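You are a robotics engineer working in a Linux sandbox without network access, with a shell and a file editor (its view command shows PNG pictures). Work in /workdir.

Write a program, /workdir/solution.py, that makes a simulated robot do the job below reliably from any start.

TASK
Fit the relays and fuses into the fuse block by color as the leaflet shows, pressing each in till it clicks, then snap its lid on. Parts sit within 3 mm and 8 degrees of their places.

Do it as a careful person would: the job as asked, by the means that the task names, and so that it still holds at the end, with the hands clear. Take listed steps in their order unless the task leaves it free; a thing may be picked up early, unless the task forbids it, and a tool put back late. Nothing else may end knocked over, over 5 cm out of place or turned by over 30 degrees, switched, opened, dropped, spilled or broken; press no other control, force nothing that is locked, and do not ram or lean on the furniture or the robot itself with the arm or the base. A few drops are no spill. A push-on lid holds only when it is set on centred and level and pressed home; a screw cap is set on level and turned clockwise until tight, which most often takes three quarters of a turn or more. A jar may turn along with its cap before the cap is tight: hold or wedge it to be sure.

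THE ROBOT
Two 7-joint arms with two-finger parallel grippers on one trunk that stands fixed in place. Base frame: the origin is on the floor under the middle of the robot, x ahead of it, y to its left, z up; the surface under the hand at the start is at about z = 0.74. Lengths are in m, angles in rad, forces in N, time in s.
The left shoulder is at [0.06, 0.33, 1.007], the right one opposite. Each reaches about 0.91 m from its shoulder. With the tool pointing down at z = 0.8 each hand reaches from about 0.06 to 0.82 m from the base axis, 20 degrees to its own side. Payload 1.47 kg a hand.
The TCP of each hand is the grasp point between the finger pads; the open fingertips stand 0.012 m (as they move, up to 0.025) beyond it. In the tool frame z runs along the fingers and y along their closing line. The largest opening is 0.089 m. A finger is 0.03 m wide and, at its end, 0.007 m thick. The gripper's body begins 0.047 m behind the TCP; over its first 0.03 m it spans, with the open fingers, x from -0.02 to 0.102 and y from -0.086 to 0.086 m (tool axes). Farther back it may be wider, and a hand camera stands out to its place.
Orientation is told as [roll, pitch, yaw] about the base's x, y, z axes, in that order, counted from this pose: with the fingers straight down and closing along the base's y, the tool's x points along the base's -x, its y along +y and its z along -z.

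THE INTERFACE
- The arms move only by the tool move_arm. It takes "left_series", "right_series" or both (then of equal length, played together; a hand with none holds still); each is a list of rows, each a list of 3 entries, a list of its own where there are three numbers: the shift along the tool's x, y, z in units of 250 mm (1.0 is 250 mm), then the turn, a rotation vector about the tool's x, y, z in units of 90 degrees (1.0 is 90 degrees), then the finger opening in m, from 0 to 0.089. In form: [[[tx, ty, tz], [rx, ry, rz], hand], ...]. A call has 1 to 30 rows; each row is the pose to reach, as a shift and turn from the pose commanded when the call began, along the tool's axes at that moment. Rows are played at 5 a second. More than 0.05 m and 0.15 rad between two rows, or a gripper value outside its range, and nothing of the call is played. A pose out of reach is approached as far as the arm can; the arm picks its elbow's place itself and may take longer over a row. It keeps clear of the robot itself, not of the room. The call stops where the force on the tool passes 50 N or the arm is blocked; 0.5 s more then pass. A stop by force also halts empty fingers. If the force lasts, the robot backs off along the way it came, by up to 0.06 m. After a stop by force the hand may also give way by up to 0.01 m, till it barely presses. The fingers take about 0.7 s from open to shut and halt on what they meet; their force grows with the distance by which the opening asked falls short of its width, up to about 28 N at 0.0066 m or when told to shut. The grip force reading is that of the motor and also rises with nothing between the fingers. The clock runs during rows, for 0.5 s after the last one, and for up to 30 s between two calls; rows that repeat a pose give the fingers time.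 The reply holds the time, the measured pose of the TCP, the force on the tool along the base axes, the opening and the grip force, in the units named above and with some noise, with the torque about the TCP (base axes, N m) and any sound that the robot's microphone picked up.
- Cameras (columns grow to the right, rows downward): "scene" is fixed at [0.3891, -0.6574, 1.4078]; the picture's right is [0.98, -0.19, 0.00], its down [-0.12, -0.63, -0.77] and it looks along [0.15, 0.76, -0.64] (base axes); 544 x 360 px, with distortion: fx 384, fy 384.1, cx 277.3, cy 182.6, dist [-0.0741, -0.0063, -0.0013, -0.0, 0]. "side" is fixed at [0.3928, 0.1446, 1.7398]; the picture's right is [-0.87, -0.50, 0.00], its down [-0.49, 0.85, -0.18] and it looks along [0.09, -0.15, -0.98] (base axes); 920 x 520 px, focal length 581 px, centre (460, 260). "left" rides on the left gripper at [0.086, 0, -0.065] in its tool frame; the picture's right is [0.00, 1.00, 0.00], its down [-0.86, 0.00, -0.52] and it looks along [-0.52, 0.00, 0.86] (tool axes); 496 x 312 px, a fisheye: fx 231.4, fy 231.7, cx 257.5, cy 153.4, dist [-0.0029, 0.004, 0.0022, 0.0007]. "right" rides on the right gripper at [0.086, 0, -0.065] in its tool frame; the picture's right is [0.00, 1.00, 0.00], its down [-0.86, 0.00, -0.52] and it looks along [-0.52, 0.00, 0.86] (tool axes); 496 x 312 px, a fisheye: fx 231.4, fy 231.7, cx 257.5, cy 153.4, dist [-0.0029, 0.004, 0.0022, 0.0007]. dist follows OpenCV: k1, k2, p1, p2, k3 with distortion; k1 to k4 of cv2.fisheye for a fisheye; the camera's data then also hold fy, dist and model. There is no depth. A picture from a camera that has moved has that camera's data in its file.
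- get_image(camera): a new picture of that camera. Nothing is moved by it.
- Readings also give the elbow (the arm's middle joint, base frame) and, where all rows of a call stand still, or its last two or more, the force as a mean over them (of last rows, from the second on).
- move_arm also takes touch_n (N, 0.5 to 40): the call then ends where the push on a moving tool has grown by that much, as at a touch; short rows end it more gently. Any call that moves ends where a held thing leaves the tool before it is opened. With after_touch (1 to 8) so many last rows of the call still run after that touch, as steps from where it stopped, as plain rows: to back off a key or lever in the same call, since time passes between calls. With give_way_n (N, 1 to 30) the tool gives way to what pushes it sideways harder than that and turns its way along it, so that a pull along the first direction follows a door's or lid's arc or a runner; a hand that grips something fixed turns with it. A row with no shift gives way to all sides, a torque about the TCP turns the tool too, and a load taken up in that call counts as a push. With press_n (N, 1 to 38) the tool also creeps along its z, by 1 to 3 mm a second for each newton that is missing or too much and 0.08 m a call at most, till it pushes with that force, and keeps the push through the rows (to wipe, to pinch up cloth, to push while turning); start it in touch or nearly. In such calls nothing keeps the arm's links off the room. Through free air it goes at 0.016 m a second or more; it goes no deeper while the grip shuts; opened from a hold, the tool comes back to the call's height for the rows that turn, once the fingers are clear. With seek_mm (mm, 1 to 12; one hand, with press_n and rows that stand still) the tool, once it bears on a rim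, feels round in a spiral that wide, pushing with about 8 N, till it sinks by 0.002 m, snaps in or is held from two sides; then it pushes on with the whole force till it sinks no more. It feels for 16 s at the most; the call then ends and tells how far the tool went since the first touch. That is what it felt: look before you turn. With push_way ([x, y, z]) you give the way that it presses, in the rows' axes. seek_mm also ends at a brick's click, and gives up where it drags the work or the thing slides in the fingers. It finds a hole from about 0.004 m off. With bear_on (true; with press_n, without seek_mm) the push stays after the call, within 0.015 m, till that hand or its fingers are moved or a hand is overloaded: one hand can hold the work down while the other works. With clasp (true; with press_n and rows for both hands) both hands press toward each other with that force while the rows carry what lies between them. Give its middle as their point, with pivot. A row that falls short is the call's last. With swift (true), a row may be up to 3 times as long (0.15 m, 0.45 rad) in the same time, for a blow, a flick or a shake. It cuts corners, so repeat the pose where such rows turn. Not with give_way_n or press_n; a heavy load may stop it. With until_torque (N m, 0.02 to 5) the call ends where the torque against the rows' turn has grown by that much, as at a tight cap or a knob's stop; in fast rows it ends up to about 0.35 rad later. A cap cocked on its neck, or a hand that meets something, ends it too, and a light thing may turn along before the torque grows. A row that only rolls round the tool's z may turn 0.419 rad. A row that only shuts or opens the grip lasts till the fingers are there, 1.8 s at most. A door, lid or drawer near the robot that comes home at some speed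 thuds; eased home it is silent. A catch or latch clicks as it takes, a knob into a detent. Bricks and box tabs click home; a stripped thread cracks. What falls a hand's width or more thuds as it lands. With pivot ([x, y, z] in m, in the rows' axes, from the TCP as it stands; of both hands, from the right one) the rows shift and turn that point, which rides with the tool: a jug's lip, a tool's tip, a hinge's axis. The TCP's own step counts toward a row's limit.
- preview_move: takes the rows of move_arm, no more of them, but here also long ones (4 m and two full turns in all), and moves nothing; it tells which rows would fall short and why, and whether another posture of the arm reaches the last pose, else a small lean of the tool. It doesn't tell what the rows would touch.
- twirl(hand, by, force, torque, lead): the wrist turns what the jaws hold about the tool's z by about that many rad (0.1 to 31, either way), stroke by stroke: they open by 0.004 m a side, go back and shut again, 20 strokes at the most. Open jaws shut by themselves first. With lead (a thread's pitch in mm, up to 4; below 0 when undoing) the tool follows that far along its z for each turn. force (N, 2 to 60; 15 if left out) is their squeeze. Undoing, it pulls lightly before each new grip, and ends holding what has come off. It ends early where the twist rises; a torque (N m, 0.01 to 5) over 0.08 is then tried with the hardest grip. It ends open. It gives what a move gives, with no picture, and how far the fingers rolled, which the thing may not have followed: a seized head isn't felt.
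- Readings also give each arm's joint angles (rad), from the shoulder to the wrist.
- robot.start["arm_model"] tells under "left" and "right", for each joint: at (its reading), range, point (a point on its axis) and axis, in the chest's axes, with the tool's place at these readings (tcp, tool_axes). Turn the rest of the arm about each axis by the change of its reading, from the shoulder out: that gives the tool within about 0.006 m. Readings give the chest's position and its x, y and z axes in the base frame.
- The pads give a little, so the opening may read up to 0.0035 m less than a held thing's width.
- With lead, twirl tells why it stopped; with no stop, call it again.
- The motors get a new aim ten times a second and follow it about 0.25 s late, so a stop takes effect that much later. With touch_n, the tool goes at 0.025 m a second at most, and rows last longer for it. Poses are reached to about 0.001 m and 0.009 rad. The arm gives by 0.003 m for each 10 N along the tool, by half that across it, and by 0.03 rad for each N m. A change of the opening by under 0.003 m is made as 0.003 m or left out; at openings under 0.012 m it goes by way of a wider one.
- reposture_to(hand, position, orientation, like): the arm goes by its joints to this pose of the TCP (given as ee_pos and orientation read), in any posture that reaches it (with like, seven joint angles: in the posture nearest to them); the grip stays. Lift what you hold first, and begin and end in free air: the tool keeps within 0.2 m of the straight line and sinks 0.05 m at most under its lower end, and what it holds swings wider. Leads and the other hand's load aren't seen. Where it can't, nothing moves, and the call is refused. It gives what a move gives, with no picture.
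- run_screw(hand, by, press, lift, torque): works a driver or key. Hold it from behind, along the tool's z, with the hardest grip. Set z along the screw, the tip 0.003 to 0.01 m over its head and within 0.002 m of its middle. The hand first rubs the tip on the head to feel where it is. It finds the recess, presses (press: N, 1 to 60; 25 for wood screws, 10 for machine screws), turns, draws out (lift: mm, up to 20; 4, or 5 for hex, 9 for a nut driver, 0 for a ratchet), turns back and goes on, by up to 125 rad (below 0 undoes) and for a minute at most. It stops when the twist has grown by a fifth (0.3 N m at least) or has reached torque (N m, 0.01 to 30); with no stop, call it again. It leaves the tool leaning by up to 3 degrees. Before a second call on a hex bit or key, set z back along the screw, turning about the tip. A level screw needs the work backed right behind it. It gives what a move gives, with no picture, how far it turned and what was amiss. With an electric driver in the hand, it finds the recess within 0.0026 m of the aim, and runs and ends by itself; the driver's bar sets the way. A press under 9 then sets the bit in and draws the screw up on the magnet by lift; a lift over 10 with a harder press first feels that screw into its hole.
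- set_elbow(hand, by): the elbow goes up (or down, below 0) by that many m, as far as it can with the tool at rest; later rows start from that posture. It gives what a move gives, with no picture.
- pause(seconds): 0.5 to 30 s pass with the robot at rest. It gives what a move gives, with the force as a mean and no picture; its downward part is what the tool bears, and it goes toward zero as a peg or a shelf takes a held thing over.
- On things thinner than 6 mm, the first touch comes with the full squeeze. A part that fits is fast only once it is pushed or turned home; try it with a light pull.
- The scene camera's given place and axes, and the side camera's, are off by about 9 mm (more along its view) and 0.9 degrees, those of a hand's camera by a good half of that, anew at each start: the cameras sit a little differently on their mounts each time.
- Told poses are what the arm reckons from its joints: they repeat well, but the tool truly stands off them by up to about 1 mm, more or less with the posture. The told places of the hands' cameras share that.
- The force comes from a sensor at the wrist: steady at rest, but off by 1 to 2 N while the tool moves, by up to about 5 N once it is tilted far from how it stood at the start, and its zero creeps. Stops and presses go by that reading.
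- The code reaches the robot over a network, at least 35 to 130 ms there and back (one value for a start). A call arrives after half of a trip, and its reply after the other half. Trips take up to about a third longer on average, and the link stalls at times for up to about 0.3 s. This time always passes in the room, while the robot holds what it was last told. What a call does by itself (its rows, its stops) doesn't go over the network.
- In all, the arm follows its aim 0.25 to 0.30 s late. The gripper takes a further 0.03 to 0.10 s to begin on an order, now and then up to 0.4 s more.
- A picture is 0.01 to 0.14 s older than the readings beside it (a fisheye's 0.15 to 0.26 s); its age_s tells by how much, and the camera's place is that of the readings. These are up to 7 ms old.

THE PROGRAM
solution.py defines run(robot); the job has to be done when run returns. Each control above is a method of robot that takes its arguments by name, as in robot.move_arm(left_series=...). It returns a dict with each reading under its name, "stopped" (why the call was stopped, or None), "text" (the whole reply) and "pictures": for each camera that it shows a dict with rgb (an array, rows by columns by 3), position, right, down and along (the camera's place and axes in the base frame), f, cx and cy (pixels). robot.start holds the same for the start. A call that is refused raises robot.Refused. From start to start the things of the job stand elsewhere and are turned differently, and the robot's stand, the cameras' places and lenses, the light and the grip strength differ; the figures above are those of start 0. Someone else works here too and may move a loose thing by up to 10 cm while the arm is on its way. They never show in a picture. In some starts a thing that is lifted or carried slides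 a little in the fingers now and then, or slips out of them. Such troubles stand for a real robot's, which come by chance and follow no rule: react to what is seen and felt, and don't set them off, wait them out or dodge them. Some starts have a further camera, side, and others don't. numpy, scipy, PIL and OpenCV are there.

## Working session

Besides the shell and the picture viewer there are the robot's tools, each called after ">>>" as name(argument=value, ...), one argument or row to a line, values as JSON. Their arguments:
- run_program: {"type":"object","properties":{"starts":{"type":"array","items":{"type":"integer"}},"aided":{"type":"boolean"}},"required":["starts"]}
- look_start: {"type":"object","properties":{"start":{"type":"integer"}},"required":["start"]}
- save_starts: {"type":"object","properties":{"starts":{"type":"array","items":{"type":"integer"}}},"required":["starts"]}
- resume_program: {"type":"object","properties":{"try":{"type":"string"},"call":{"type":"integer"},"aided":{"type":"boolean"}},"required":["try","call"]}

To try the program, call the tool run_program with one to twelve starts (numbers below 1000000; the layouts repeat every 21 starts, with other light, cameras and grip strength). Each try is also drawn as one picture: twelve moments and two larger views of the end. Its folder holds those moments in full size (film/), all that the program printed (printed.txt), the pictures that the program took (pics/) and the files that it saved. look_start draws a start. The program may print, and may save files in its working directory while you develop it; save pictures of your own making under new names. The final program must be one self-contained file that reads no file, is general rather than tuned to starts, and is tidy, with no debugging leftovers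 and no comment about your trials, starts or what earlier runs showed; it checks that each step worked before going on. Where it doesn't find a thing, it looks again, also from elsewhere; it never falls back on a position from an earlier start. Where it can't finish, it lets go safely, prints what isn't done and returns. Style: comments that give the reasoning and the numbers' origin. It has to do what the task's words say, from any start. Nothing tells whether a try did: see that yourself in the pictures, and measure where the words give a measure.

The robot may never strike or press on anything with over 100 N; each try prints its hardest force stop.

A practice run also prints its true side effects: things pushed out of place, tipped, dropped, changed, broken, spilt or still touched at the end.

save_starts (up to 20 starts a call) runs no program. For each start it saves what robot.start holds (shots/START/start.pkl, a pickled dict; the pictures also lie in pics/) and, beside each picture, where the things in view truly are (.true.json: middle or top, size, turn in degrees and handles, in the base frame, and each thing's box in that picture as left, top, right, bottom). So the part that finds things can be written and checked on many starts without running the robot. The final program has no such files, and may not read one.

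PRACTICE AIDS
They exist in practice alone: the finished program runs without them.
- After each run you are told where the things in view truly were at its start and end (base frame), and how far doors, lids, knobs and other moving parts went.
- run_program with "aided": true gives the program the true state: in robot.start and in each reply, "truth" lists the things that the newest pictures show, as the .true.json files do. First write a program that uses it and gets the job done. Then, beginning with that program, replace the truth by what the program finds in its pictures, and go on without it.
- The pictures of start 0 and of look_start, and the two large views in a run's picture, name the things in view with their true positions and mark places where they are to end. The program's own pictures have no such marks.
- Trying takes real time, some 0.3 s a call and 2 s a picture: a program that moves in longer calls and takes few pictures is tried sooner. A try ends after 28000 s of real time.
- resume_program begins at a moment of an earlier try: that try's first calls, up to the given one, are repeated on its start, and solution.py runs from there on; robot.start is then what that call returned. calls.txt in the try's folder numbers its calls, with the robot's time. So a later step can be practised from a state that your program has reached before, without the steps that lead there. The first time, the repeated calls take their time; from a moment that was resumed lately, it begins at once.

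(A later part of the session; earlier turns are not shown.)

```bash
cd /workdir; cat src/c_arms.py src/d_cameras.py src/e_block.py
```

```text
# ---------------------------------------------------------------- the arms

class Trouble(Exception):
    """A step did not work out; whoever called it looks again and tries anew."""


DOWN = np.diag([-1.0, 1.0, -1.0])       # the tool's axes at orientation 0
SHOULDER = {hand: np.array([0.06, 0.33 * SIDE[hand], 1.007]) for hand in HANDS}
OPEN = 0.089


def pointing(yaw, lean=(0, 0, 0)):
    """Tool axes: fingers down, turned by yaw, then leant by a rotation vector."""
    return turn(lean) @ yawed(yaw) @ DOWN


def stretch(hand, T):
    """Distance from shoulder to wrist. By the arm model the wrist lies 0.247 m behind the TCP
    and 0.076 m off the tool's axis, and the stretched arm spans 0.649 m."""
    axis = T[..., :3, 2]
    to_shoulder = SHOULDER[hand] - (T[..., :3, 3] - 0.247 * axis)
    along = (to_shoulder * axis).sum(-1)
    across = np.linalg.norm(to_shoulder - along[..., None] * axis, axis=-1)
    return np.hypot(along, across - 0.076)


def in_reach(hand, T, margin=0.012):
    """Neither stretched out nor folded against the trunk."""
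    span = stretch(hand, T)
    return (span < 0.649 - margin) & (span > 0.125) & (T[..., 0, 3] > 0.2)


def posture(hand, T, near=np.radians(165)):
    """A pose as seven numbers: place, lean, and roll counted from 'camera towards the shoulder'.

    The last joint reads about 170 degrees less than this roll, so that rolls from -15 to 345
    degrees can be had; going from one to another within them never meets the joint's stop.
    """
    axis = np.cross(-EZ, T[..., :3, 2])
    lean = unit(axis) * np.arccos(np.clip(-T[..., 2, 2], -1, 1))[..., None]
    upright = turn(-lean) @ T[..., :3, :3] @ DOWN
    out = T[..., :3, 3] - 0.247 * T[..., :3, 2] - SHOULDER[hand]
    roll = SIDE[hand] * (np.arctan2(upright[..., 1, 0], upright[..., 0, 0])
                         - np.arctan2(out[..., 1], out[..., 0]))
    return np.concatenate([T[..., :3, 3], lean, (near + wrapped(roll - near))[..., None]], -1)


def from_posture(hand, q):
    out = q[..., :3] + 0.247 * turn(q[..., 3:6])[..., 2] - SHOULDER[hand]
    return pose(q[..., :3], pointing(SIDE[hand] * q[..., 6] + np.arctan2(out[..., 1], out[..., 0]),
                                     q[..., 3:6]))


def eased(hand, postures, step, angle):
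    """Poses along a line of postures, at most step and angle apart, starting and ending gently."""
    dense = np.vstack([np.linspace(a, b, 20) for a, b in zip(postures, postures[1:])])
    T = from_posture(hand, dense)
    between = inv(T[:-1]) @ T[1:]
    marks = np.r_[0, np.cumsum(1e-9 + np.maximum(np.linalg.norm(between[:, :3, 3], axis=1) / step,
                                                 Rotation.from_matrix(between[:, :3, :3]).magnitude() / angle))]
    n = int(np.ceil(marks[-1])) + 2
    pace = np.cumsum(np.minimum(np.minimum(np.arange(1, n + 1), np.arange(n, 0, -1)) / 3, 1))
    return from_posture(hand, np.stack([np.interp(pace / pace[-1] * marks[-1], marks, q) for q in dense.T], -1))


class Arms:
    """Moves the hands by poses in the base frame and keeps the newest readings."""

    def __init__(self, robot):
        self.robot, self.reading = robot, robot.start
        self.opening = {hand: min(OPEN, robot.start[hand + "_finger_gap"]) for hand in HANDS}
        self.load = {hand: [] for hand in HANDS}    # boxes of what a hand holds, in its frame
        self.clicks = 0

    def tool(self, hand):
        R = Rotation.from_euler("xyz", self.reading[hand + "_orientation"]).as_matrix()
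        return pose(self.reading[hand + "_ee_pos"], R @ DOWN)

    def gap(self, hand):
        return max(0.0, self.reading[hand + "_finger_gap"])

    def force(self, hand):
        return np.array(self.reading[hand + "_wrist_force"])

    def posture(self, hand):
        return posture(hand, self.tool(hand), self.reading[hand + "_joint angles"][6] + np.radians(170))

    def boxes(self, hand):
        return hand_boxes(self.gap(hand)) + self.load[hand]

    def rows(self, hand, poses):
        """Rows for move_arm; the rotation vectors run on past half a turn without a jump."""
        rows, before = [], np.zeros(3)
        for T in inv(self.tool(hand)) @ np.array(poses):
            w = Rotation.from_matrix(T[:3, :3]).as_rotvec()
            before = min((w, w - 2 * np.pi * unit(w)), key=lambda v: np.linalg.norm(v - before))
            rows.append([(T[:3, 3] / 0.25).tolist(), (before / (np.pi / 2)).tolist(),
                         float(self.opening[hand])])
        return rows

    def play(self, hand, poses, **options):
        """Goes through the poses, a row each. Returns why it was stopped, or None."""
        for first in range(0, len(poses), 20):
            rows = self.rows(hand, poses[first:first + 20])
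            self.reading = self.robot.move_arm(**{hand + "_series": rows}, **options)
            self.clicks += len(re.findall(r"snap|click", "".join(
                line for line in self.reading["text"].splitlines() if line.startswith("heard"))))
            if self.reading["stopped"]:
                return self.reading["stopped"]
        return None

    def rest(self, hand, rows=2):
        """Stands still; the force is then read as a mean."""
        self.play(hand, [self.tool(hand)] * rows)

    def jaws(self, hand, opening):
        self.opening[hand] = float(np.clip(opening, 0, OPEN))
        self.rest(hand)

    def straight(self, hand, T, step=0.012, **options):
        start = self.posture(hand)
        return self.play(hand, eased(hand, [start, posture(hand, T, start[6])], step, 0.08), **options)

    def settle(self, hand, T):
        """Takes up what is left after a move: the arm stops up to a millimetre off."""
        for _ in range(3):
            off, twist = apart(self.tool(hand), T)
            if off < 0.4 * MM and twist < 0.005:
                return
            if off > 0.015 or twist > 0.1:
                raise Trouble(f"the {hand} hand fell short")
            self.play(hand, [T, T])

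    def nudge(self, hand, shift, **options):
        """A shift of the pose that is commanded; under load the hand itself follows only in part."""
        return self.play(hand, [moved(self.tool(hand), shift)] * 3, **options)

    def relax(self, hand, zero):
        """Backs off till the hand bears next to nothing, lest it spring forward on letting go.
        The arm gives 0.3 mm per newton along the tool and half that across it."""
        for _ in range(6):
            R, push = self.tool(hand)[:3, :3], self.force(hand) - zero
            if np.linalg.norm(push) < 2.5:
                return
            self.nudge(hand, R @ (np.array([0.15, 0.15, 0.3]) * MM * (push @ R)))

    def route(self, hand, T, obstacles):
        """Poses that lead to T clear of the obstacles and of the other hand, or None.

        The straight way is tried first, then ever higher ones that draw back towards the shoulder.
        """
        obstacles = obstacles + placed(self.tool(OTHER[hand]), self.boxes(OTHER[hand]))
        start, end = self.posture(hand), posture(hand, T)
        for rise, draw in ((0, 0), (0.04, 0), (0.04, 0.05), (0.09, 0.05), (0.09, 0.12), (0.16, 0.2)):
            points = [start, start.copy(), end.copy(), end]
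            for q in points[1:3] if rise else ():
                q[:2] += draw * unit(SHOULDER[hand][:2] - q[:2])
                q[2] = max(start[2], end[2]) + rise
            path = eased(hand, points, 0.04, 0.13)
            check = np.array([self.tool(hand), *eased(hand, points, 0.012, 0.08)])
            room = gaps(placed(check, self.boxes(hand)), obstacles).min(1)
            needed = np.minimum(0.015, np.minimum(room[0], room[-1]) - 1 * MM)
            if (room >= needed).all() and room[-1].min() > 0 and in_reach(hand, path, 0.002).all():
                return path
        return None

    def travel(self, hand, T, obstacles):
        path = self.route(hand, T, obstacles)
        if path is None:
            raise Trouble(f"no clear way for the {hand} hand")
        stopped = self.play(hand, path)
        if stopped:
            raise Trouble(f"the {hand} hand was stopped on its way: {stopped}")
        if self.swivel(hand) > 0.45:
            self.reading = self.robot.set_elbow(hand=hand, by=0.1)

    def swivel(self, hand):
        """The third joint: 0 with the elbow up. Left to itself it drifts till a joint meets its stop."""
        return abs(self.reading[hand + "_joint angles"][2])

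    def park(self, hand, obstacles):
        """High, and out at its own side, where the other arm never needs to be."""
        T = pose([0.38, 0.45 * SIDE[hand], 1.0], pointing(np.pi))
        if apart(self.tool(hand), T)[0] > 0.01:
            self.travel(hand, T, obstacles)
        if self.swivel(hand) > 0.7:
            self.reading = self.robot.reposture_to(hand=hand, position=T[:3, 3].tolist(),
                                                   orientation=[0, 0, np.pi], like=[-0.36, -0.5, 0, 2.4, 0, 1.2, 0])

    def go(self, hand, T, obstacles):
        self.travel(hand, T, obstacles)
        if self.swivel(hand) > 1.3 or apart(self.tool(hand), T)[0] > 0.01:
            self.park(hand, obstacles)
            self.travel(hand, T, obstacles)
        off, twist = apart(self.tool(hand), T)
        if off > 0.01 or twist > 0.08:
            raise Trouble(f"the {hand} hand fell short")


# ---------------------------------------------------------------- the hand cameras

def told_pose(picture):
    return pose(picture["position"], np.stack([picture[k] for k in ("right", "down", "along")], 1))


def blurred(image, sigma):
    return cv2.GaussianBlur(image, (0, 0), sigma)


def lookup(image, pixels):
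    """Interpolates an image at any array of pixel positions; outside it gives 0."""
    flat = pixels.reshape(-1, 2).astype(np.float32)
    n = len(flat)
    flat = np.vstack([flat, np.zeros((1024 - n % 1024, 2), np.float32)]).reshape(-1, 1024, 2)
    values = cv2.remap(image, flat, None, cv2.INTER_LINEAR)
    return values.reshape((-1,) + image.shape[2:])[:n].reshape(pixels.shape[:-1] + image.shape[2:])


class Eye:
    """A hand's fisheye camera: its lens, its told mount and the error found in that mount."""

    def __init__(self, picture, tool):
        self.focal = np.array([picture["f"], picture["fy"]])
        self.centre = np.array([picture["cx"], picture["cy"]])
        self.dist = np.r_[picture["dist"][::-1], 1]
        self.told_mount = inv(tool) @ told_pose(picture)
        self.error, self.wood = np.zeros(6), WOOD
        rows, columns = picture["rgb"].shape[:2]
        offset = np.stack(np.meshgrid(np.arange(columns), np.arange(rows)), -1) - self.centre
        angles = np.linspace(0, 1.5, 300)
        angle = np.interp(np.linalg.norm(offset / self.focal, axis=-1), angles * self.bent(angles), angles)
        self.rays = np.dstack([unit(offset / self.focal) * np.sin(angle)[..., None], np.cos(angle)])
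        # The lens lights a circle about as wide as the picture.
        self.lit = np.linalg.norm(offset, axis=-1) < 0.485 * columns

    @property
    def mount(self):
        return stepped(self.told_mount, self.error)

    def bent(self, angle):
        return np.polyval(self.dist, angle * angle)

    def project(self, points):
        off_axis = np.hypot(points[..., 0], points[..., 1]) + 1e-9
        angle = np.arctan2(off_axis, points[..., 2])
        return points[..., :2] * (angle * self.bent(angle) / off_axis)[..., None] * self.focal + self.centre


class View:
    """A picture, with where it was taken from."""

    def __init__(self, eye, picture, gap):
        self.eye, self.gap, self.told = eye, gap, told_pose(picture)
        self.rgb = picture["rgb"].astype(np.float32)

    @property
    def pose(self):
        return stepped(self.told, self.eye.error)

    @property
    def tool(self):
        return self.told @ inv(self.eye.told_mount)

    def free(self):
        """The pixels that the lens lights and the fingers don't hide."""
        mount = self.eye.mount
        fingers = first_hit(mount[:3, 3], self.eye.rays[::2, ::2] @ mount[:3, :3].T,
                            grown(hand_boxes(self.gap)[:7], 2 * MM))[1] >= 0
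        return self.eye.lit & ~self.full_size(fingers)

    def full_size(self, half):
        return half.repeat(2, 0).repeat(2, 1)[:self.rgb.shape[0], :self.rgb.shape[1]]

    def project(self, points):
        T = self.pose
        return self.eye.project((points - T[:3, 3]) @ T[:3, :3])

    def rectified(self, image, T, xs, ys):
        """The image laid on the plane z = 0 of T, with rows along xs and columns along ys."""
        grid = np.stack(np.meshgrid(xs, ys, 0.0, indexing="ij"), -1)[:, :, 0]
        return lookup(image.astype(np.float32), self.project(apply(T, grid)))


# ---------------------------------------------------------------- finding the block
# The block's top is compared with a drawing of it. Its sockets also serve to calibrate the cameras.

FACES = ((0, 1, 3, 2), (4, 5, 7, 6), (0, 1, 5, 4), (2, 3, 7, 6), (0, 2, 6, 4), (1, 3, 7, 5))
NORMALS = np.array([-EX, EX, -EY, EY, -EZ, EZ])


def seat(socket):
    """A seated part's pose in the block's frame."""
    return pose([socket[1] * MM, socket[2] * MM, 0])


def draw_block(eye, xs, ys, seated=()):
    """The block as it appears on the plane of its top from the point eye (block frame)."""
    fine = 3
    canvas = np.full((len(xs) * fine, len(ys) * fine, 3), (190, 160, 120), np.uint8)
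    flat = [(box((-59, 59), (-119, 119), (-9, -6)), (45, 45, 47)), (BLOCK_BODY, (50, 50, 52)),
            (box((-53.5, 53.5), (-113.5, 113.5), (0, 0)), (80, 80, 84))]
    raised = []
    for socket in SOCKETS:
        shape, colour = KINDS[socket[0]]
        S, (a, b, _) = seat(socket), shape.size / MM / 2 + COLLAR_PLAY
        label = {FUSE: ((-25, -18), (-8.2, 8.2)), BIG_RELAY: ((-27, -21), (-10.7, 10.7)),
                 SMALL_RELAY: ((-27, -21), (-7.8, 7.8))}[shape]
        flat.append((placed(S, [box(*label, (0, 0))])[0], colour))
        flat += [((S @ pose(B[:3, 3] * (1, 1, 0)), (half + 0.4 * MM) * (1, 1, 0)), (28, 28, 28))
                 for B, half in shape.blades]
        A, B, height = a + COLLAR_WALL, b + COLLAR_WALL, (0, COLLAR_HEIGHT)
        for s in (-1, 1):
            raised += [(wall, (58, 58, 60)) for wall in placed(S, [
                box((s * a, s * A), (-B, B), height), box((-a, a), (s * b, s * B), height)])]
        if socket in seated:
            raised.append((placed(S, [shape.body])[0], colour))
    raised.sort(key=lambda item: -np.linalg.norm(item[0][0][:3, 3] - eye))
    for b, colour in flat + raised:
        points = corners(b)
        on_plane = (eye + (points - eye) * eye[2] / (eye[2] - points[:, 2:]))[:, :2]
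        pixels = ((on_plane - (xs[0], ys[0])) / (xs[1] - xs[0]) + 0.5) * fine - 0.5
        for face, normal in zip(FACES, NORMALS):
            if normal @ (eye - points[face[0]]) > 0 and (normal[2] or b[1][2]):
                shade = 1.0 if normal[2] else 0.45      # the light comes from above
                cv2.fillConvexPoly(canvas, np.round(pixels[list(face), ::-1] * 16).astype(np.int32),
                                   [c * shade for c in colour], shift=4)
    return cv2.resize(canvas, (len(ys), len(xs)), interpolation=cv2.INTER_AREA).astype(np.float32)


def pattern(rgb, fine, coarse):
    """Local contrast in brightness and two colour differences, whatever the light."""
    r, g, b = np.moveaxis(np.log(blurred(rgb, fine) + 8), -1, 0)
    channels = np.dstack([(r + g + b) / 3, r - g, b - (r + g) / 2])
    return np.tanh((channels - blurred(channels, coarse)) / 0.4)


def search_block(view, height):
    """Tries every place and turn of the block in one view. Returns (likeness, pose)."""
    step = 2 * MM
    xs, ys = np.arange(-27, 28) * step, np.arange(-56, 57) * step
    template = pattern(draw_block(10 * EZ, xs, ys), 0.8, 3)
    T = view.pose
    centre = T[:3, 3] + T[:3, 2] * (height - T[2, 3]) / min(T[2, 2], -0.5)
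    centre[2] = height
    wide = np.arange(-200, 201) * step
    seen = pattern(view.rectified(view.rgb, pose(centre), wide, wide), 0.5, 3)
    seen *= (view.rectified(view.free(), pose(centre), wide, wide) > 0.5)[..., None]
    seen += np.random.default_rng(0).normal(0, 0.02, seen.shape).astype(np.float32)
    best = (-1.0, None)
    for angle in np.arange(0, 360, 3):
        turned = cv2.warpAffine(seen, cv2.getRotationMatrix2D((200, 200), -float(angle), 1), (401, 401),
                                borderMode=cv2.BORDER_REFLECT)
        _, likeness, _, (j, i) = cv2.minMaxLoc(cv2.matchTemplate(turned, template, cv2.TM_CCOEFF_NORMED))
        if likeness > best[0]:
            best = (likeness, pose(centre, yawed(np.radians(angle))) @ pose([wide[i + 27], wide[j + 56], 0]))
    return best


def peak(scores):
    """The highest score and its offset from the middle, refined by parabolas; None at the rim."""
    i, j = np.unravel_index(scores.argmax(), scores.shape)
    if min(i, j) == 0 or i == scores.shape[0] - 1 or j == scores.shape[1] - 1:
        return None
    fine = [(a - c) / (2 * (a - 2 * b + c) - 1e-9) for a, b, c in (scores[i - 1:i + 2, j], scores[i, j - 1:j + 2])]
    return scores[i, j], np.array([i, j]) + fine - (np.array(scores.shape) - 1) / 2


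def socket_marks(view, block, reach, seated=()):
    """Where the empty sockets show in a view: their points in the block's frame, and pixels."""
    step = 0.5 * MM
    xs, ys = np.arange(-150, 151) * step, np.arange(-260, 261) * step
    eye = apply(inv(block), view.pose[None, :3, 3])[0]
    blur = np.linalg.norm(eye) / view.eye.focal[0] / step       # a pixel's size on the block
    seen = pattern(view.rectified(view.rgb, block, xs, ys), 0.7, 8)
    drawn = pattern(draw_block(eye, xs, ys, seated), blur, 8)
    free = view.rectified(view.free(), block, xs, ys) > 0.5
    points, found, m = [], [], int(reach / step)
    for socket in SOCKETS:
        point, half = seat(socket)[:3, 3], KINDS[socket[0]][0].size / 2
        i0, i1 = np.searchsorted(xs, (point[0] - 25 * MM, point[0] + half[0] + 5 * MM))
        j0, j1 = np.searchsorted(ys, (point[1] - half[1] - 7 * MM, point[1] + half[1] + 7 * MM))
        steep = unit(eye - point)[2] > 0.6
        if socket not in seated and steep and free[i0:i1, j0:j1].all():
            match = peak(cv2.matchTemplate(seen[i0 - m:i1 + m, j0 - m:j1 + m], drawn[i0:i1, j0:j1],
                                           cv2.TM_CCOEFF_NORMED))
            if match and match[0] > 0.4:
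                points.append(point)
                found.append(point + np.r_[match[1] * step, 0])
    return np.reshape(points, (-1, 3)), view.project(apply(block, np.reshape(found, (-1, 3))))


def fit_block(views, block, calibrate=False, seated=()):
    """Refines the block's place, and with calibrate also the camera's mount, from its sockets.

    Returns the pose, the number of sockets seen and their median misfit in pixels.
    """
    eye = views[0].eye
    # Spreads to expect: the task's figures for the mount, a loose tie for the block.
    spread = np.r_[0.02, 0.02, 0.01 if calibrate else 0.001, 0.1, [0.006] * 3, [0.01] * 3][:10 if calibrate else 4]
    for reach in (10 * MM, 4 * MM, 2 * MM) if calibrate else (6 * MM, 2 * MM):
        marks = [socket_marks(view, block, reach, seated) for view in views]
        count = sum(len(points) for points, _ in marks)
        if count < 3:
            return block, count, np.inf

        def misfit(x):
            if calibrate:
                eye.error = x[4:]
            T = stepped(block, [*x[:3], 0, 0, x[3]])
            return np.concatenate([(view.project(apply(T, points)) - pixels).ravel()
                                   for view, (points, pixels) in zip(views, marks)] + [0.3 * x / spread])

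        start = np.r_[0, 0, 0, 0, eye.error][:len(spread)]
        x = least_squares(misfit, start, x_scale=spread, loss="soft_l1", f_scale=0.5).x
        residual = misfit(x)[:2 * count].reshape(-1, 2)
        block = stepped(block, [*x[:3], 0, 0, x[3]])
    return block, count, np.median(np.linalg.norm(residual, axis=1))
```

```bash
cd /workdir; cat src/f_fitting.py src/h_scene.py
```

```text
# ---------------------------------------------------------------- telling things by colour and outline

STUFFS = {"wood": WOOD, "paper": (186, 186, 185), "dark": (40, 40, 43), "metal": (150, 150, 147),
          **{kind: colour for kind, (_, colour) in KINDS.items()}}
# Colour space: log brightness, red against green and yellow against blue, all relative to the wood.
CELL_LOW, CELL_SIZE, CELLS = np.array([-2.2, -1.3, -1.4]), np.array([0.08, 0.03, 0.04]), (39, 87, 63)


def colour_cell(rgb, wood):
    r, g, b = np.moveaxis(np.log((rgb + 8) / (wood + 8)), -1, 0)
    index = (np.stack([(r + g + b) / 3, r - g, (r + g) / 2 - b], -1) - CELL_LOW) / CELL_SIZE
    return np.ravel_multi_index(tuple(np.moveaxis(index.astype(int), -1, 0)), CELLS, mode="clip")


@functools.lru_cache(None)
def colour_density(stuff, shade=0.3):
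    """How often a stuff shows each colour, from a simple model of the light.

    A face is either lit from above, with some glare off the lamps, or shaded and tinted by the wood.
    """
    if stuff == "room":     # beyond the table any dull colour may show
        return sum(colour_density(name) for name in ("wood", "paper", "dark", "metal", "brown", "white"))
    if stuff == "print":
        return sum(colour_density(name) for name in STUFFS)
    rng, n = np.random.default_rng(0), 60000

    def scatter(median, spread):
        return median * np.exp(rng.normal(0, spread, (n, 1)))

    shaded = rng.random((n, 1)) < (0.12 if stuff == "wood" else shade)
    tint = (WOOD / WOOD.mean()) ** (2.2 * rng.random((n, 1)) * (0.3 if stuff == "wood" else 1))
    light = np.where(shaded, scatter(0.35, 0.7) * tint, scatter(0.95, 0.8 if stuff == "metal" else 0.3))
    glare = np.where(shaded, scatter(0.002, 1.0), scatter(0.012, 1.0 if stuff == "wood" else 1.7))
    rgb = 255 * np.minimum((np.array(STUFFS[stuff]) / 255) ** 2.2 * light + glare, 1.3) ** (1 / 2.2)
    if stuff != "wood":     # cameras differ in saturation, which also shifts the wood that all is measured by
        grey = rgb.mean(1, keepdims=True)
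        rgb = grey * (rgb / grey) ** scatter(1, 0.12) * (WOOD / WOOD.mean()) ** rng.normal(0, 0.15, (n, 1))
    counts = np.bincount(colour_cell(rgb, WOOD), minlength=np.prod(CELLS)).reshape(CELLS) / n
    return (0.95 * gaussian_filter(counts, 0.7) + 0.05 * gaussian_filter(counts, 2.5)).ravel().astype(np.float32)


class Sight:
    """A view read against the things known to stand in it: pairs of box and stuff."""

    def __init__(self, view, known):
        self.view, self.known, self.pose, self.maps = view, known, view.pose, {}
        known = known + [(b, "dark") for b in placed(view.tool, hand_boxes(view.gap)[:7])]
        depth, which = first_hit(self.pose[:3, 3], view.eye.rays[::2, ::2] @ self.pose[:3, :3].T,
                                 [b for b, _ in known])
        stuff = np.array([name for _, name in known] + ["room"])[which]
        self.depth = (view.full_size(np.minimum(depth, 9)) * view.eye.lit).astype(np.float32)
        smooth = blurred(view.rgb, 0.7)
        # The wood's colour, warm but not strongly so, is the measure of this picture's light.
        table = smooth[::2, ::2][(stuff == "wood") & (depth < 0.6)]
        warmth = np.log((table[:, 0] + 1) / (table[:, 2] + 1))
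        table = table[(warmth > 0.13) & (warmth < 0.55) & (table[:, 1] > 70)]
        if len(table) > 1000:
            view.eye.wood = np.median(table, 0)
        self.wood = view.eye.wood
        self.cell = colour_cell(smooth, self.wood)
        self.any = self.density("print")
        self.expected = sum(view.full_size(blurred((stuff == name).astype(np.float32), 1.0)) * self.density(name)
                            for name in set(stuff.ravel()))

    def locate(self, points):
        """The pixels of points, and what the view of each is worth: most if near and steep, 0 if hidden."""
        at, rays = self.view.project(points), self.pose[:3, 3] - points
        distance = np.linalg.norm(rays, axis=-1)
        clear = lookup(self.depth, at) > distance - 4 * MM
        return at, clear * np.maximum(rays[..., 2], 0) / distance * (0.25 / np.maximum(distance, 0.1)) ** 2

    def density(self, stuff):
        return colour_density(stuff)[self.cell] + 2e-7

    def likeness(self, stuff):
        """From 1 where a pixel can only be this stuff to -1 where it can't be; 0 if it may be either."""
        own = self.density(stuff)
        ratio = own / (self.expected + 0.02 * np.maximum(self.any - own, 0) + 2e-6)
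        return np.tanh(np.log(ratio) / 2.5).astype(np.float32)

    def map(self, stuff, blur):
        if (stuff, blur) not in self.maps:
            self.maps[stuff, blur] = self.edges(blur) if stuff == "edges" else blurred(self.likeness(stuff), blur)
        return self.maps[stuff, blur]

    def forget(self, stuff):
        self.maps = {key: value for key, value in self.maps.items() if key[0] != stuff}

    def edges(self, blur):
        """The gradient's strength and way (as a doubled angle), over brightness and colour."""
        r, g, b = np.moveaxis(blurred(self.view.rgb, blur) * (WOOD / self.wood).astype(np.float32), -1, 0)
        down, across = np.gradient(np.dstack([(r + g + b) / 3, 1.2 * (r - g), 1.2 * ((r + g) / 2 - b)]), axis=(0, 1))
        field = np.dstack([(across ** 2 - down ** 2).sum(-1), (2 * across * down).sum(-1)])
        return (field * blur / np.sqrt(np.linalg.norm(field, axis=-1, keepdims=True) * blur + 1e-6)).astype(np.float32)


class Outline:
    """Sample points on the faces and edges of a box, and of further boxes or thin plates on it."""

    def __init__(self, body, extras=(), extra_stuff=None, samples=4):
        self.body, self.extra_stuff = body, extra_stuff
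        faces, edges = [], []
        for extra, (B, half) in [(False, body)] + [(True, b) for b in extras]:
            centre, n = B[:3, 3], 2 if extra else samples
            spots, axes = (2 * np.arange(n) + 1) / n - 1, np.diag(half)
            for k, (i, j) in enumerate(((1, 2), (0, 2), (0, 1))):
                if min(half[i], half[j]) > MM:
                    faces += [(centre + s * axes[k] + u * axes[i] + v * axes[j],
                               s * np.eye(3)[k] * 4 * half[i] * half[j] / n ** 2, extra)
                              for s in (-1, 1) for u in spots for v in spots]
                if half[k] > MM:
                    edges += [(centre + u * axes[k] + s * axes[i] + t * axes[j], np.eye(3)[k] * 2 * half[k] / n,
                               s * np.eye(3)[i], t * np.eye(3)[j], extra)
                              for s in (-1, 1) for t in (-1, 1) for u in spots]
        self.points, self.areas, self.extra = [np.array(c, np.float32) for c in zip(*faces)]
        self.rims, self.lengths, self.side_a, self.side_b, self.extra_rim = [
            np.array(c, np.float32) for c in zip(*edges)]
        self.area = np.linalg.norm(self.areas[self.extra == 0], axis=1).sum() / 4    # mean silhouette
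        self.length = 4 * np.sqrt(self.area)

    def evidence(self, sight, stuff, poses, blur):
        """For each pose: how well a thing of this stuff there explains the picture (about 1 if it is there).

        Faces count by their colour, edges by the gradient across them, and the silhouette also by
        the step in colour from inside to outside. What is hidden counts for nothing.
        """
        in_camera = (inv(sight.pose) @ poses).astype(np.float32)
        eye = inv(in_camera)[:, None, :3, 3]
        centre, half = self.body[0][:3, 3].astype(np.float32), self.body[1].astype(np.float32)

        def pixels(points):
            return sight.view.eye.project(apply(in_camera, points)).astype(np.float32)

        def visible(points, at, extra):
            rays = eye - points
            clear = lookup(sight.depth, at) > np.linalg.norm(rays, axis=-1) - 2 * MM
            d = rays[:, extra > 0] + 1e-9
            mid, span = (centre - points[extra > 0]) / d, (half - 0.1 * MM) / np.abs(d)
            near, far = (mid - span).max(-1), (mid + span).min(-1)
            clear[:, extra > 0] &= (near > far) | (far < 0)
            return clear, unit(rays)

        def likeness(at, extra):
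            value = lookup(sight.map(stuff, blur), at)
            value[:, extra > 0] = lookup(sight.map(self.extra_stuff or stuff, blur), at[:, extra > 0])
            return value

        at = pixels(self.points)
        clear, rays = visible(self.points, at, self.extra)
        region = (clear * np.maximum((rays * self.areas).sum(-1), 0) * likeness(at, self.extra)).sum(1)

        rays = unit(eye - self.rims)
        across = np.cross(self.lengths, rays)
        length = np.linalg.norm(across, axis=-1)
        step = 1.5 * blur * np.linalg.norm(eye, axis=-1) / sight.view.eye.focal[0]
        out = unit(across) * (np.sign((across * (self.side_a + self.side_b)).sum(-1)) * step)[..., None]
        inner, outer = pixels(self.rims - out), pixels(self.rims + out)
        at, (u, v) = (inner + outer) / 2, np.moveaxis(unit(outer - inner), -1, 0)
        field = lookup(sight.map("edges", blur), at)
        sharp = np.log1p(np.maximum(field[..., 0] * (u * u - v * v) + field[..., 1] * 2 * u * v, 0) / 3) - 0.5
        a, b = (rays * self.side_a).sum(-1), (rays * self.side_b).sum(-1)
        silhouette, crease = a * b < 0, np.clip(np.minimum(a, b) / 0.25, 0, 1) * (self.extra_rim == 0)
        contrast = (likeness(inner, self.extra_rim) - likeness(outer, self.extra_rim)) / 2
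        rim = (visible(self.rims, at, self.extra_rim)[0] * length
               * (silhouette * (0.7 * sharp + contrast) + 0.5 * crease * sharp)).sum(1)
        return 0.4 * region / self.area + 0.3 * rim / self.length

    def score(self, sights, stuff, poses, blur):
        return np.mean([self.evidence(sight, stuff, poses, blur) for sight in sights], 0)

    def refine(self, sights, stuff, T, axes, spread, blur, penalty=None, rounds=8):
        """Climbs to the best pose near T by ever smaller random steps. Returns (score, pose).

        spread gives the size of the first steps along and about the given axes; 0 holds one fixed.
        """
        rng = np.random.default_rng(0)
        frame = pose(apply(T, self.body[0][None, :3, 3])[0], axes)
        mean, size = np.zeros(6), np.array(spread, float)

        def rate(steps):
            poses = stepped(frame, steps) @ inv(frame) @ T
            return self.score(sights, stuff, poses, blur) - (penalty(steps) if penalty else 0), poses

        for _ in range(rounds):
            steps = mean + size * np.vstack([np.zeros(6), rng.normal(size=(16 * np.count_nonzero(spread), 6))])
            best = steps[np.argsort(-rate(steps)[0])[:len(steps) // 7]]
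            mean, size = best.mean(0), 0.35 * size + 0.6 * best.std(0) + 0.3 * np.abs(best.mean(0) - mean)
        score, poses = rate(mean[None])
        return score[0], poses[0]


OUTLINES = {shape: Outline(shape.body, shape.blades, "metal") for shape in (FUSE, BIG_RELAY, SMALL_RELAY)}
LID_OUTLINE = Outline(LID_BODY, [LID_HANDLE], samples=10)
STRIP_OUTLINE, LEAFLET_OUTLINE = Outline(STRIP_BOX, samples=10), Outline(LEAFLET_FACE, samples=16)


# ---------------------------------------------------------------- looking around

TABLE_Z = 0.74      # from the task; the block's measured height replaces it
HEADROOM = 0.058    # the lid with its handle, and a seated relay, are 55 mm tall


class Scene:
    """The robot at its table, and the moves that serve to look at it."""

    def __init__(self, robot):
        self.robot, self.arms = robot, Arms(robot)
        self.eyes = {h: Eye(robot.start["pictures"][h], self.arms.tool(h)) for h in HANDS}
        self.block = self.table = None

    @property
    def height(self):
        return TABLE_Z if self.block is None else self.block[2, 3] - BLOCK_HEIGHT

    def obstacles(self):
        """Hands travel above all that lies on the table, so it doesn't matter if some of it is moved."""
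        slab = placed(pose(self.height * EZ), [box((0, 1500), (-1000, 1000), (-50, HEADROOM / MM))])
        if self.table is not None and self.table.cards():
            return slab + self.table.cards()
        if self.block is None:
            return slab
        # Till the leaflet is found, the hands keep off all that is more than 0.24 m behind the block.
        behind = self.block @ pose([0.24, 0, -BLOCK_HEIGHT], LEAFLET_LEAN)
        return slab + placed(behind, [box((0, 100), (-800, 400), (0, 300))])

    def picture(self, hand):
        """Fisheye pictures are up to 0.26 s old, so the hand first stands still for a moment."""
        self.arms.rest(hand, 1)
        taken = self.robot.get_image(camera=hand)["pictures"][hand]
        return View(self.eyes[hand], taken, self.arms.gap(hand))

    def go(self, hand, T):
        self.arms.go(hand, T, self.obstacles())

    def park(self, hand):
        self.arms.park(hand, self.obstacles())

    def aimed(self, hand, target, R, distance, ahead, aside=0.0):
        """The tool's pose with axes R that has the target so far from the camera, at the angles
        ahead (towards the fingers) and aside from the tool's axis."""
        ray = unit(np.array([-np.tan(ahead), np.tan(aside), 1.0]))
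        return pose(target - R @ (self.eyes[hand].mount[:3, 3] + distance * ray), R)

    def outwards(self, hand, point):
        """The rotation axis that swings the fingers away from the shoulder, which adds reach."""
        return unit(np.cross(point - SHOULDER[hand], EZ))

    def tour(self, hand, stops):
        """A picture at each stop (target, yaw, lean, distance, ahead), leaning out where needed."""
        views = []
        for target, yaw, lean, distance, ahead in stops:
            for extra in np.arange(0, 0.7, 0.1):
                R = pointing(SIDE[hand] * yaw, lean + extra * self.outwards(hand, target))
                T = self.aimed(hand, target, R, distance, ahead)
                if in_reach(hand, T) and self.arms.route(hand, T, grown(self.obstacles(), 0.01)) is not None:
                    self.go(hand, T)
                    views.append(self.picture(hand))
                    break
        return views

    def find_block(self):
        """Searches the first pictures, then views from elsewhere, till 8 of 12 sockets agree."""
        def pictures():
            for hand in HANDS:
                yield View(self.eyes[hand], self.robot.start["pictures"][hand], self.arms.gap(hand))
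            for hand in HANDS:
                self.park(OTHER[hand])
                for x, y in ((0.55, 0.0), (0.55, 0.25), (0.4, 0.1), (0.7, 0.1), (0.55, 0.45)):
                    target = np.array([x, y * SIDE[hand], TABLE_Z])
                    yield from self.tour(hand, [(target, 0.3, np.zeros(3), 0.38, 0.4)])

        for view in pictures():
            block, count, misfit = fit_block([view], search_block(view, TABLE_Z + BLOCK_HEIGHT)[1])
            if count >= 8 and misfit < 1:
                self.block = block
                return
        raise Trouble("the fuse block is nowhere to be seen")

    def calibrate(self, hand):
        """The told mount is off by up to a centimetre. Views of the block from all round tell
        its error across the tool, leaning ones its error along it."""
        def spot(y):
            return apply(self.block, y * EY[None])[0]

        level, lean = np.zeros(3), 0.35
        stops = [(spot(0.05), 0.3, level, 0.19, 0.3), (spot(-0.04), 0.3, lean * EY, 0.19, 0.45),
                 (spot(0.02), 1.6, level, 0.19, 0.3), (spot(0), 2.4, -lean * SIDE[hand] * EX, 0.2, 0.4),
                 (spot(-0.06), 3.1, level, 0.18, 0.3), (spot(0.06), 3.1, level, 0.18, 0.3),
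                 (spot(0), 3.1, -lean * EY, 0.19, 0.45), (spot(-0.02), 4.6, level, 0.19, 0.3)]
        views = self.tour(hand, stops)
        block, count, misfit = fit_block(views, self.block, calibrate=True)
        if count < 30 or misfit > 1:
            raise Trouble(f"the {hand} camera could not be calibrated")
        self.block = block
        return views

    def overlook(self, hand):
        """The hand's half of the table from outside and from inside, so that neither glare nor a
        tall thing hides a part in all pictures."""
        stops = [(np.array([self.block[0, 3] + x, self.block[1, 3] + y * SIDE[hand], self.height]),
                  yaw, np.zeros(3), 0.27, 0.35)
                 for x, y, yaw in ((0.16, 0.22, 4.6), (-0.12, 0.22, 4.6), (-0.17, 0.02, 3.1),
                                   (-0.12, 0.22, 1.6), (0.16, 0.22, 1.6), (0.09, 0.03, 1.6))]
        return self.tour(hand, stops)

    def survey(self):
        self.find_block()
        views = []
        for hand in HANDS:
            self.park(OTHER[hand])
            views += self.calibrate(hand) + self.overlook(hand)
        self.table = Table(self.block)
        self.table.map(views)

    def vantage(self, hand, target, earlier):
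        """Goes to a near viewpoint on the target that differs from the earlier views."""
        now, options = self.arms.posture(hand), []
        for yaw, lean, distance, ahead, aside in itertools.product(
                np.arange(0, 2 * np.pi, np.pi / 8), (0, 0.2, 0.4), (0.155, 0.2), (0.25, 0.5), (-0.4, 0, 0.4)):
            R = pointing(yaw, lean * self.outwards(hand, target))
            options.append(self.aimed(hand, target, R, distance, ahead, aside))
        options = np.array(options)
        options = options[in_reach(hand, options)]
        sight = (options @ self.eyes[hand].mount)[:, :3, 3] - target
        q = posture(hand, options)
        cost = (0.25 * np.abs(q[:, 6] - now[6]) + np.linalg.norm(q[:, 3:6], axis=1)
                + 10 * np.linalg.norm(sight, axis=1) + 2 * (1 - unit(sight)[:, 2]))
        for view in earlier:
            angle = np.arccos(np.clip(unit(sight) @ unit(view.pose[:3, 3] - target), -1, 1))
            cost += 4 * np.maximum(0.65 - angle, 0)
        blockers = [b for b, _ in self.table.supports()[1:]]
        for offset in 0.015 * np.array([EX, -EX, EY, -EY]):
            cost += 0.7 * (first_hit(target + offset, sight - offset, blockers)[0] < 1)
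        for k in np.argsort(cost)[:80]:
            if self.arms.route(hand, options[k], grown(self.obstacles(), 0.008)) is not None:
                self.go(hand, options[k])
                return [self.picture(hand)]
        return []

    def study(self, point, views=(), count=2):
        """Adds near views of a point, by the hand that is nearer to it, till there are enough."""
        hand = min(HANDS, key=lambda h: np.linalg.norm(SHOULDER[h] - point))
        views = list(views)
        for _ in range(count - len(views)):
            self.park(OTHER[hand])
            views += self.vantage(hand, point, views)
        return views

    def search(self, done, point=None):
        """Looks for what has gone astray: first round the point, then over the whole table."""
        def rounds():
            if point is not None:
                hand = min(HANDS, key=lambda h: np.linalg.norm(SHOULDER[h] - point))
                self.park(OTHER[hand])
                target = np.r_[point[:2], self.height]
                yield self.tour(hand, [(target, yaw, np.zeros(3), 0.24, 0.35) for yaw in (1.6, 3.1, 4.6)])
            views = []
            for hand in HANDS:
                self.park(OTHER[hand])
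                views += self.overlook(hand)
            yield views

        for views in rounds():
            self.table.update(views)
            if done():
                return
        raise Trouble("it is nowhere to be seen")
```

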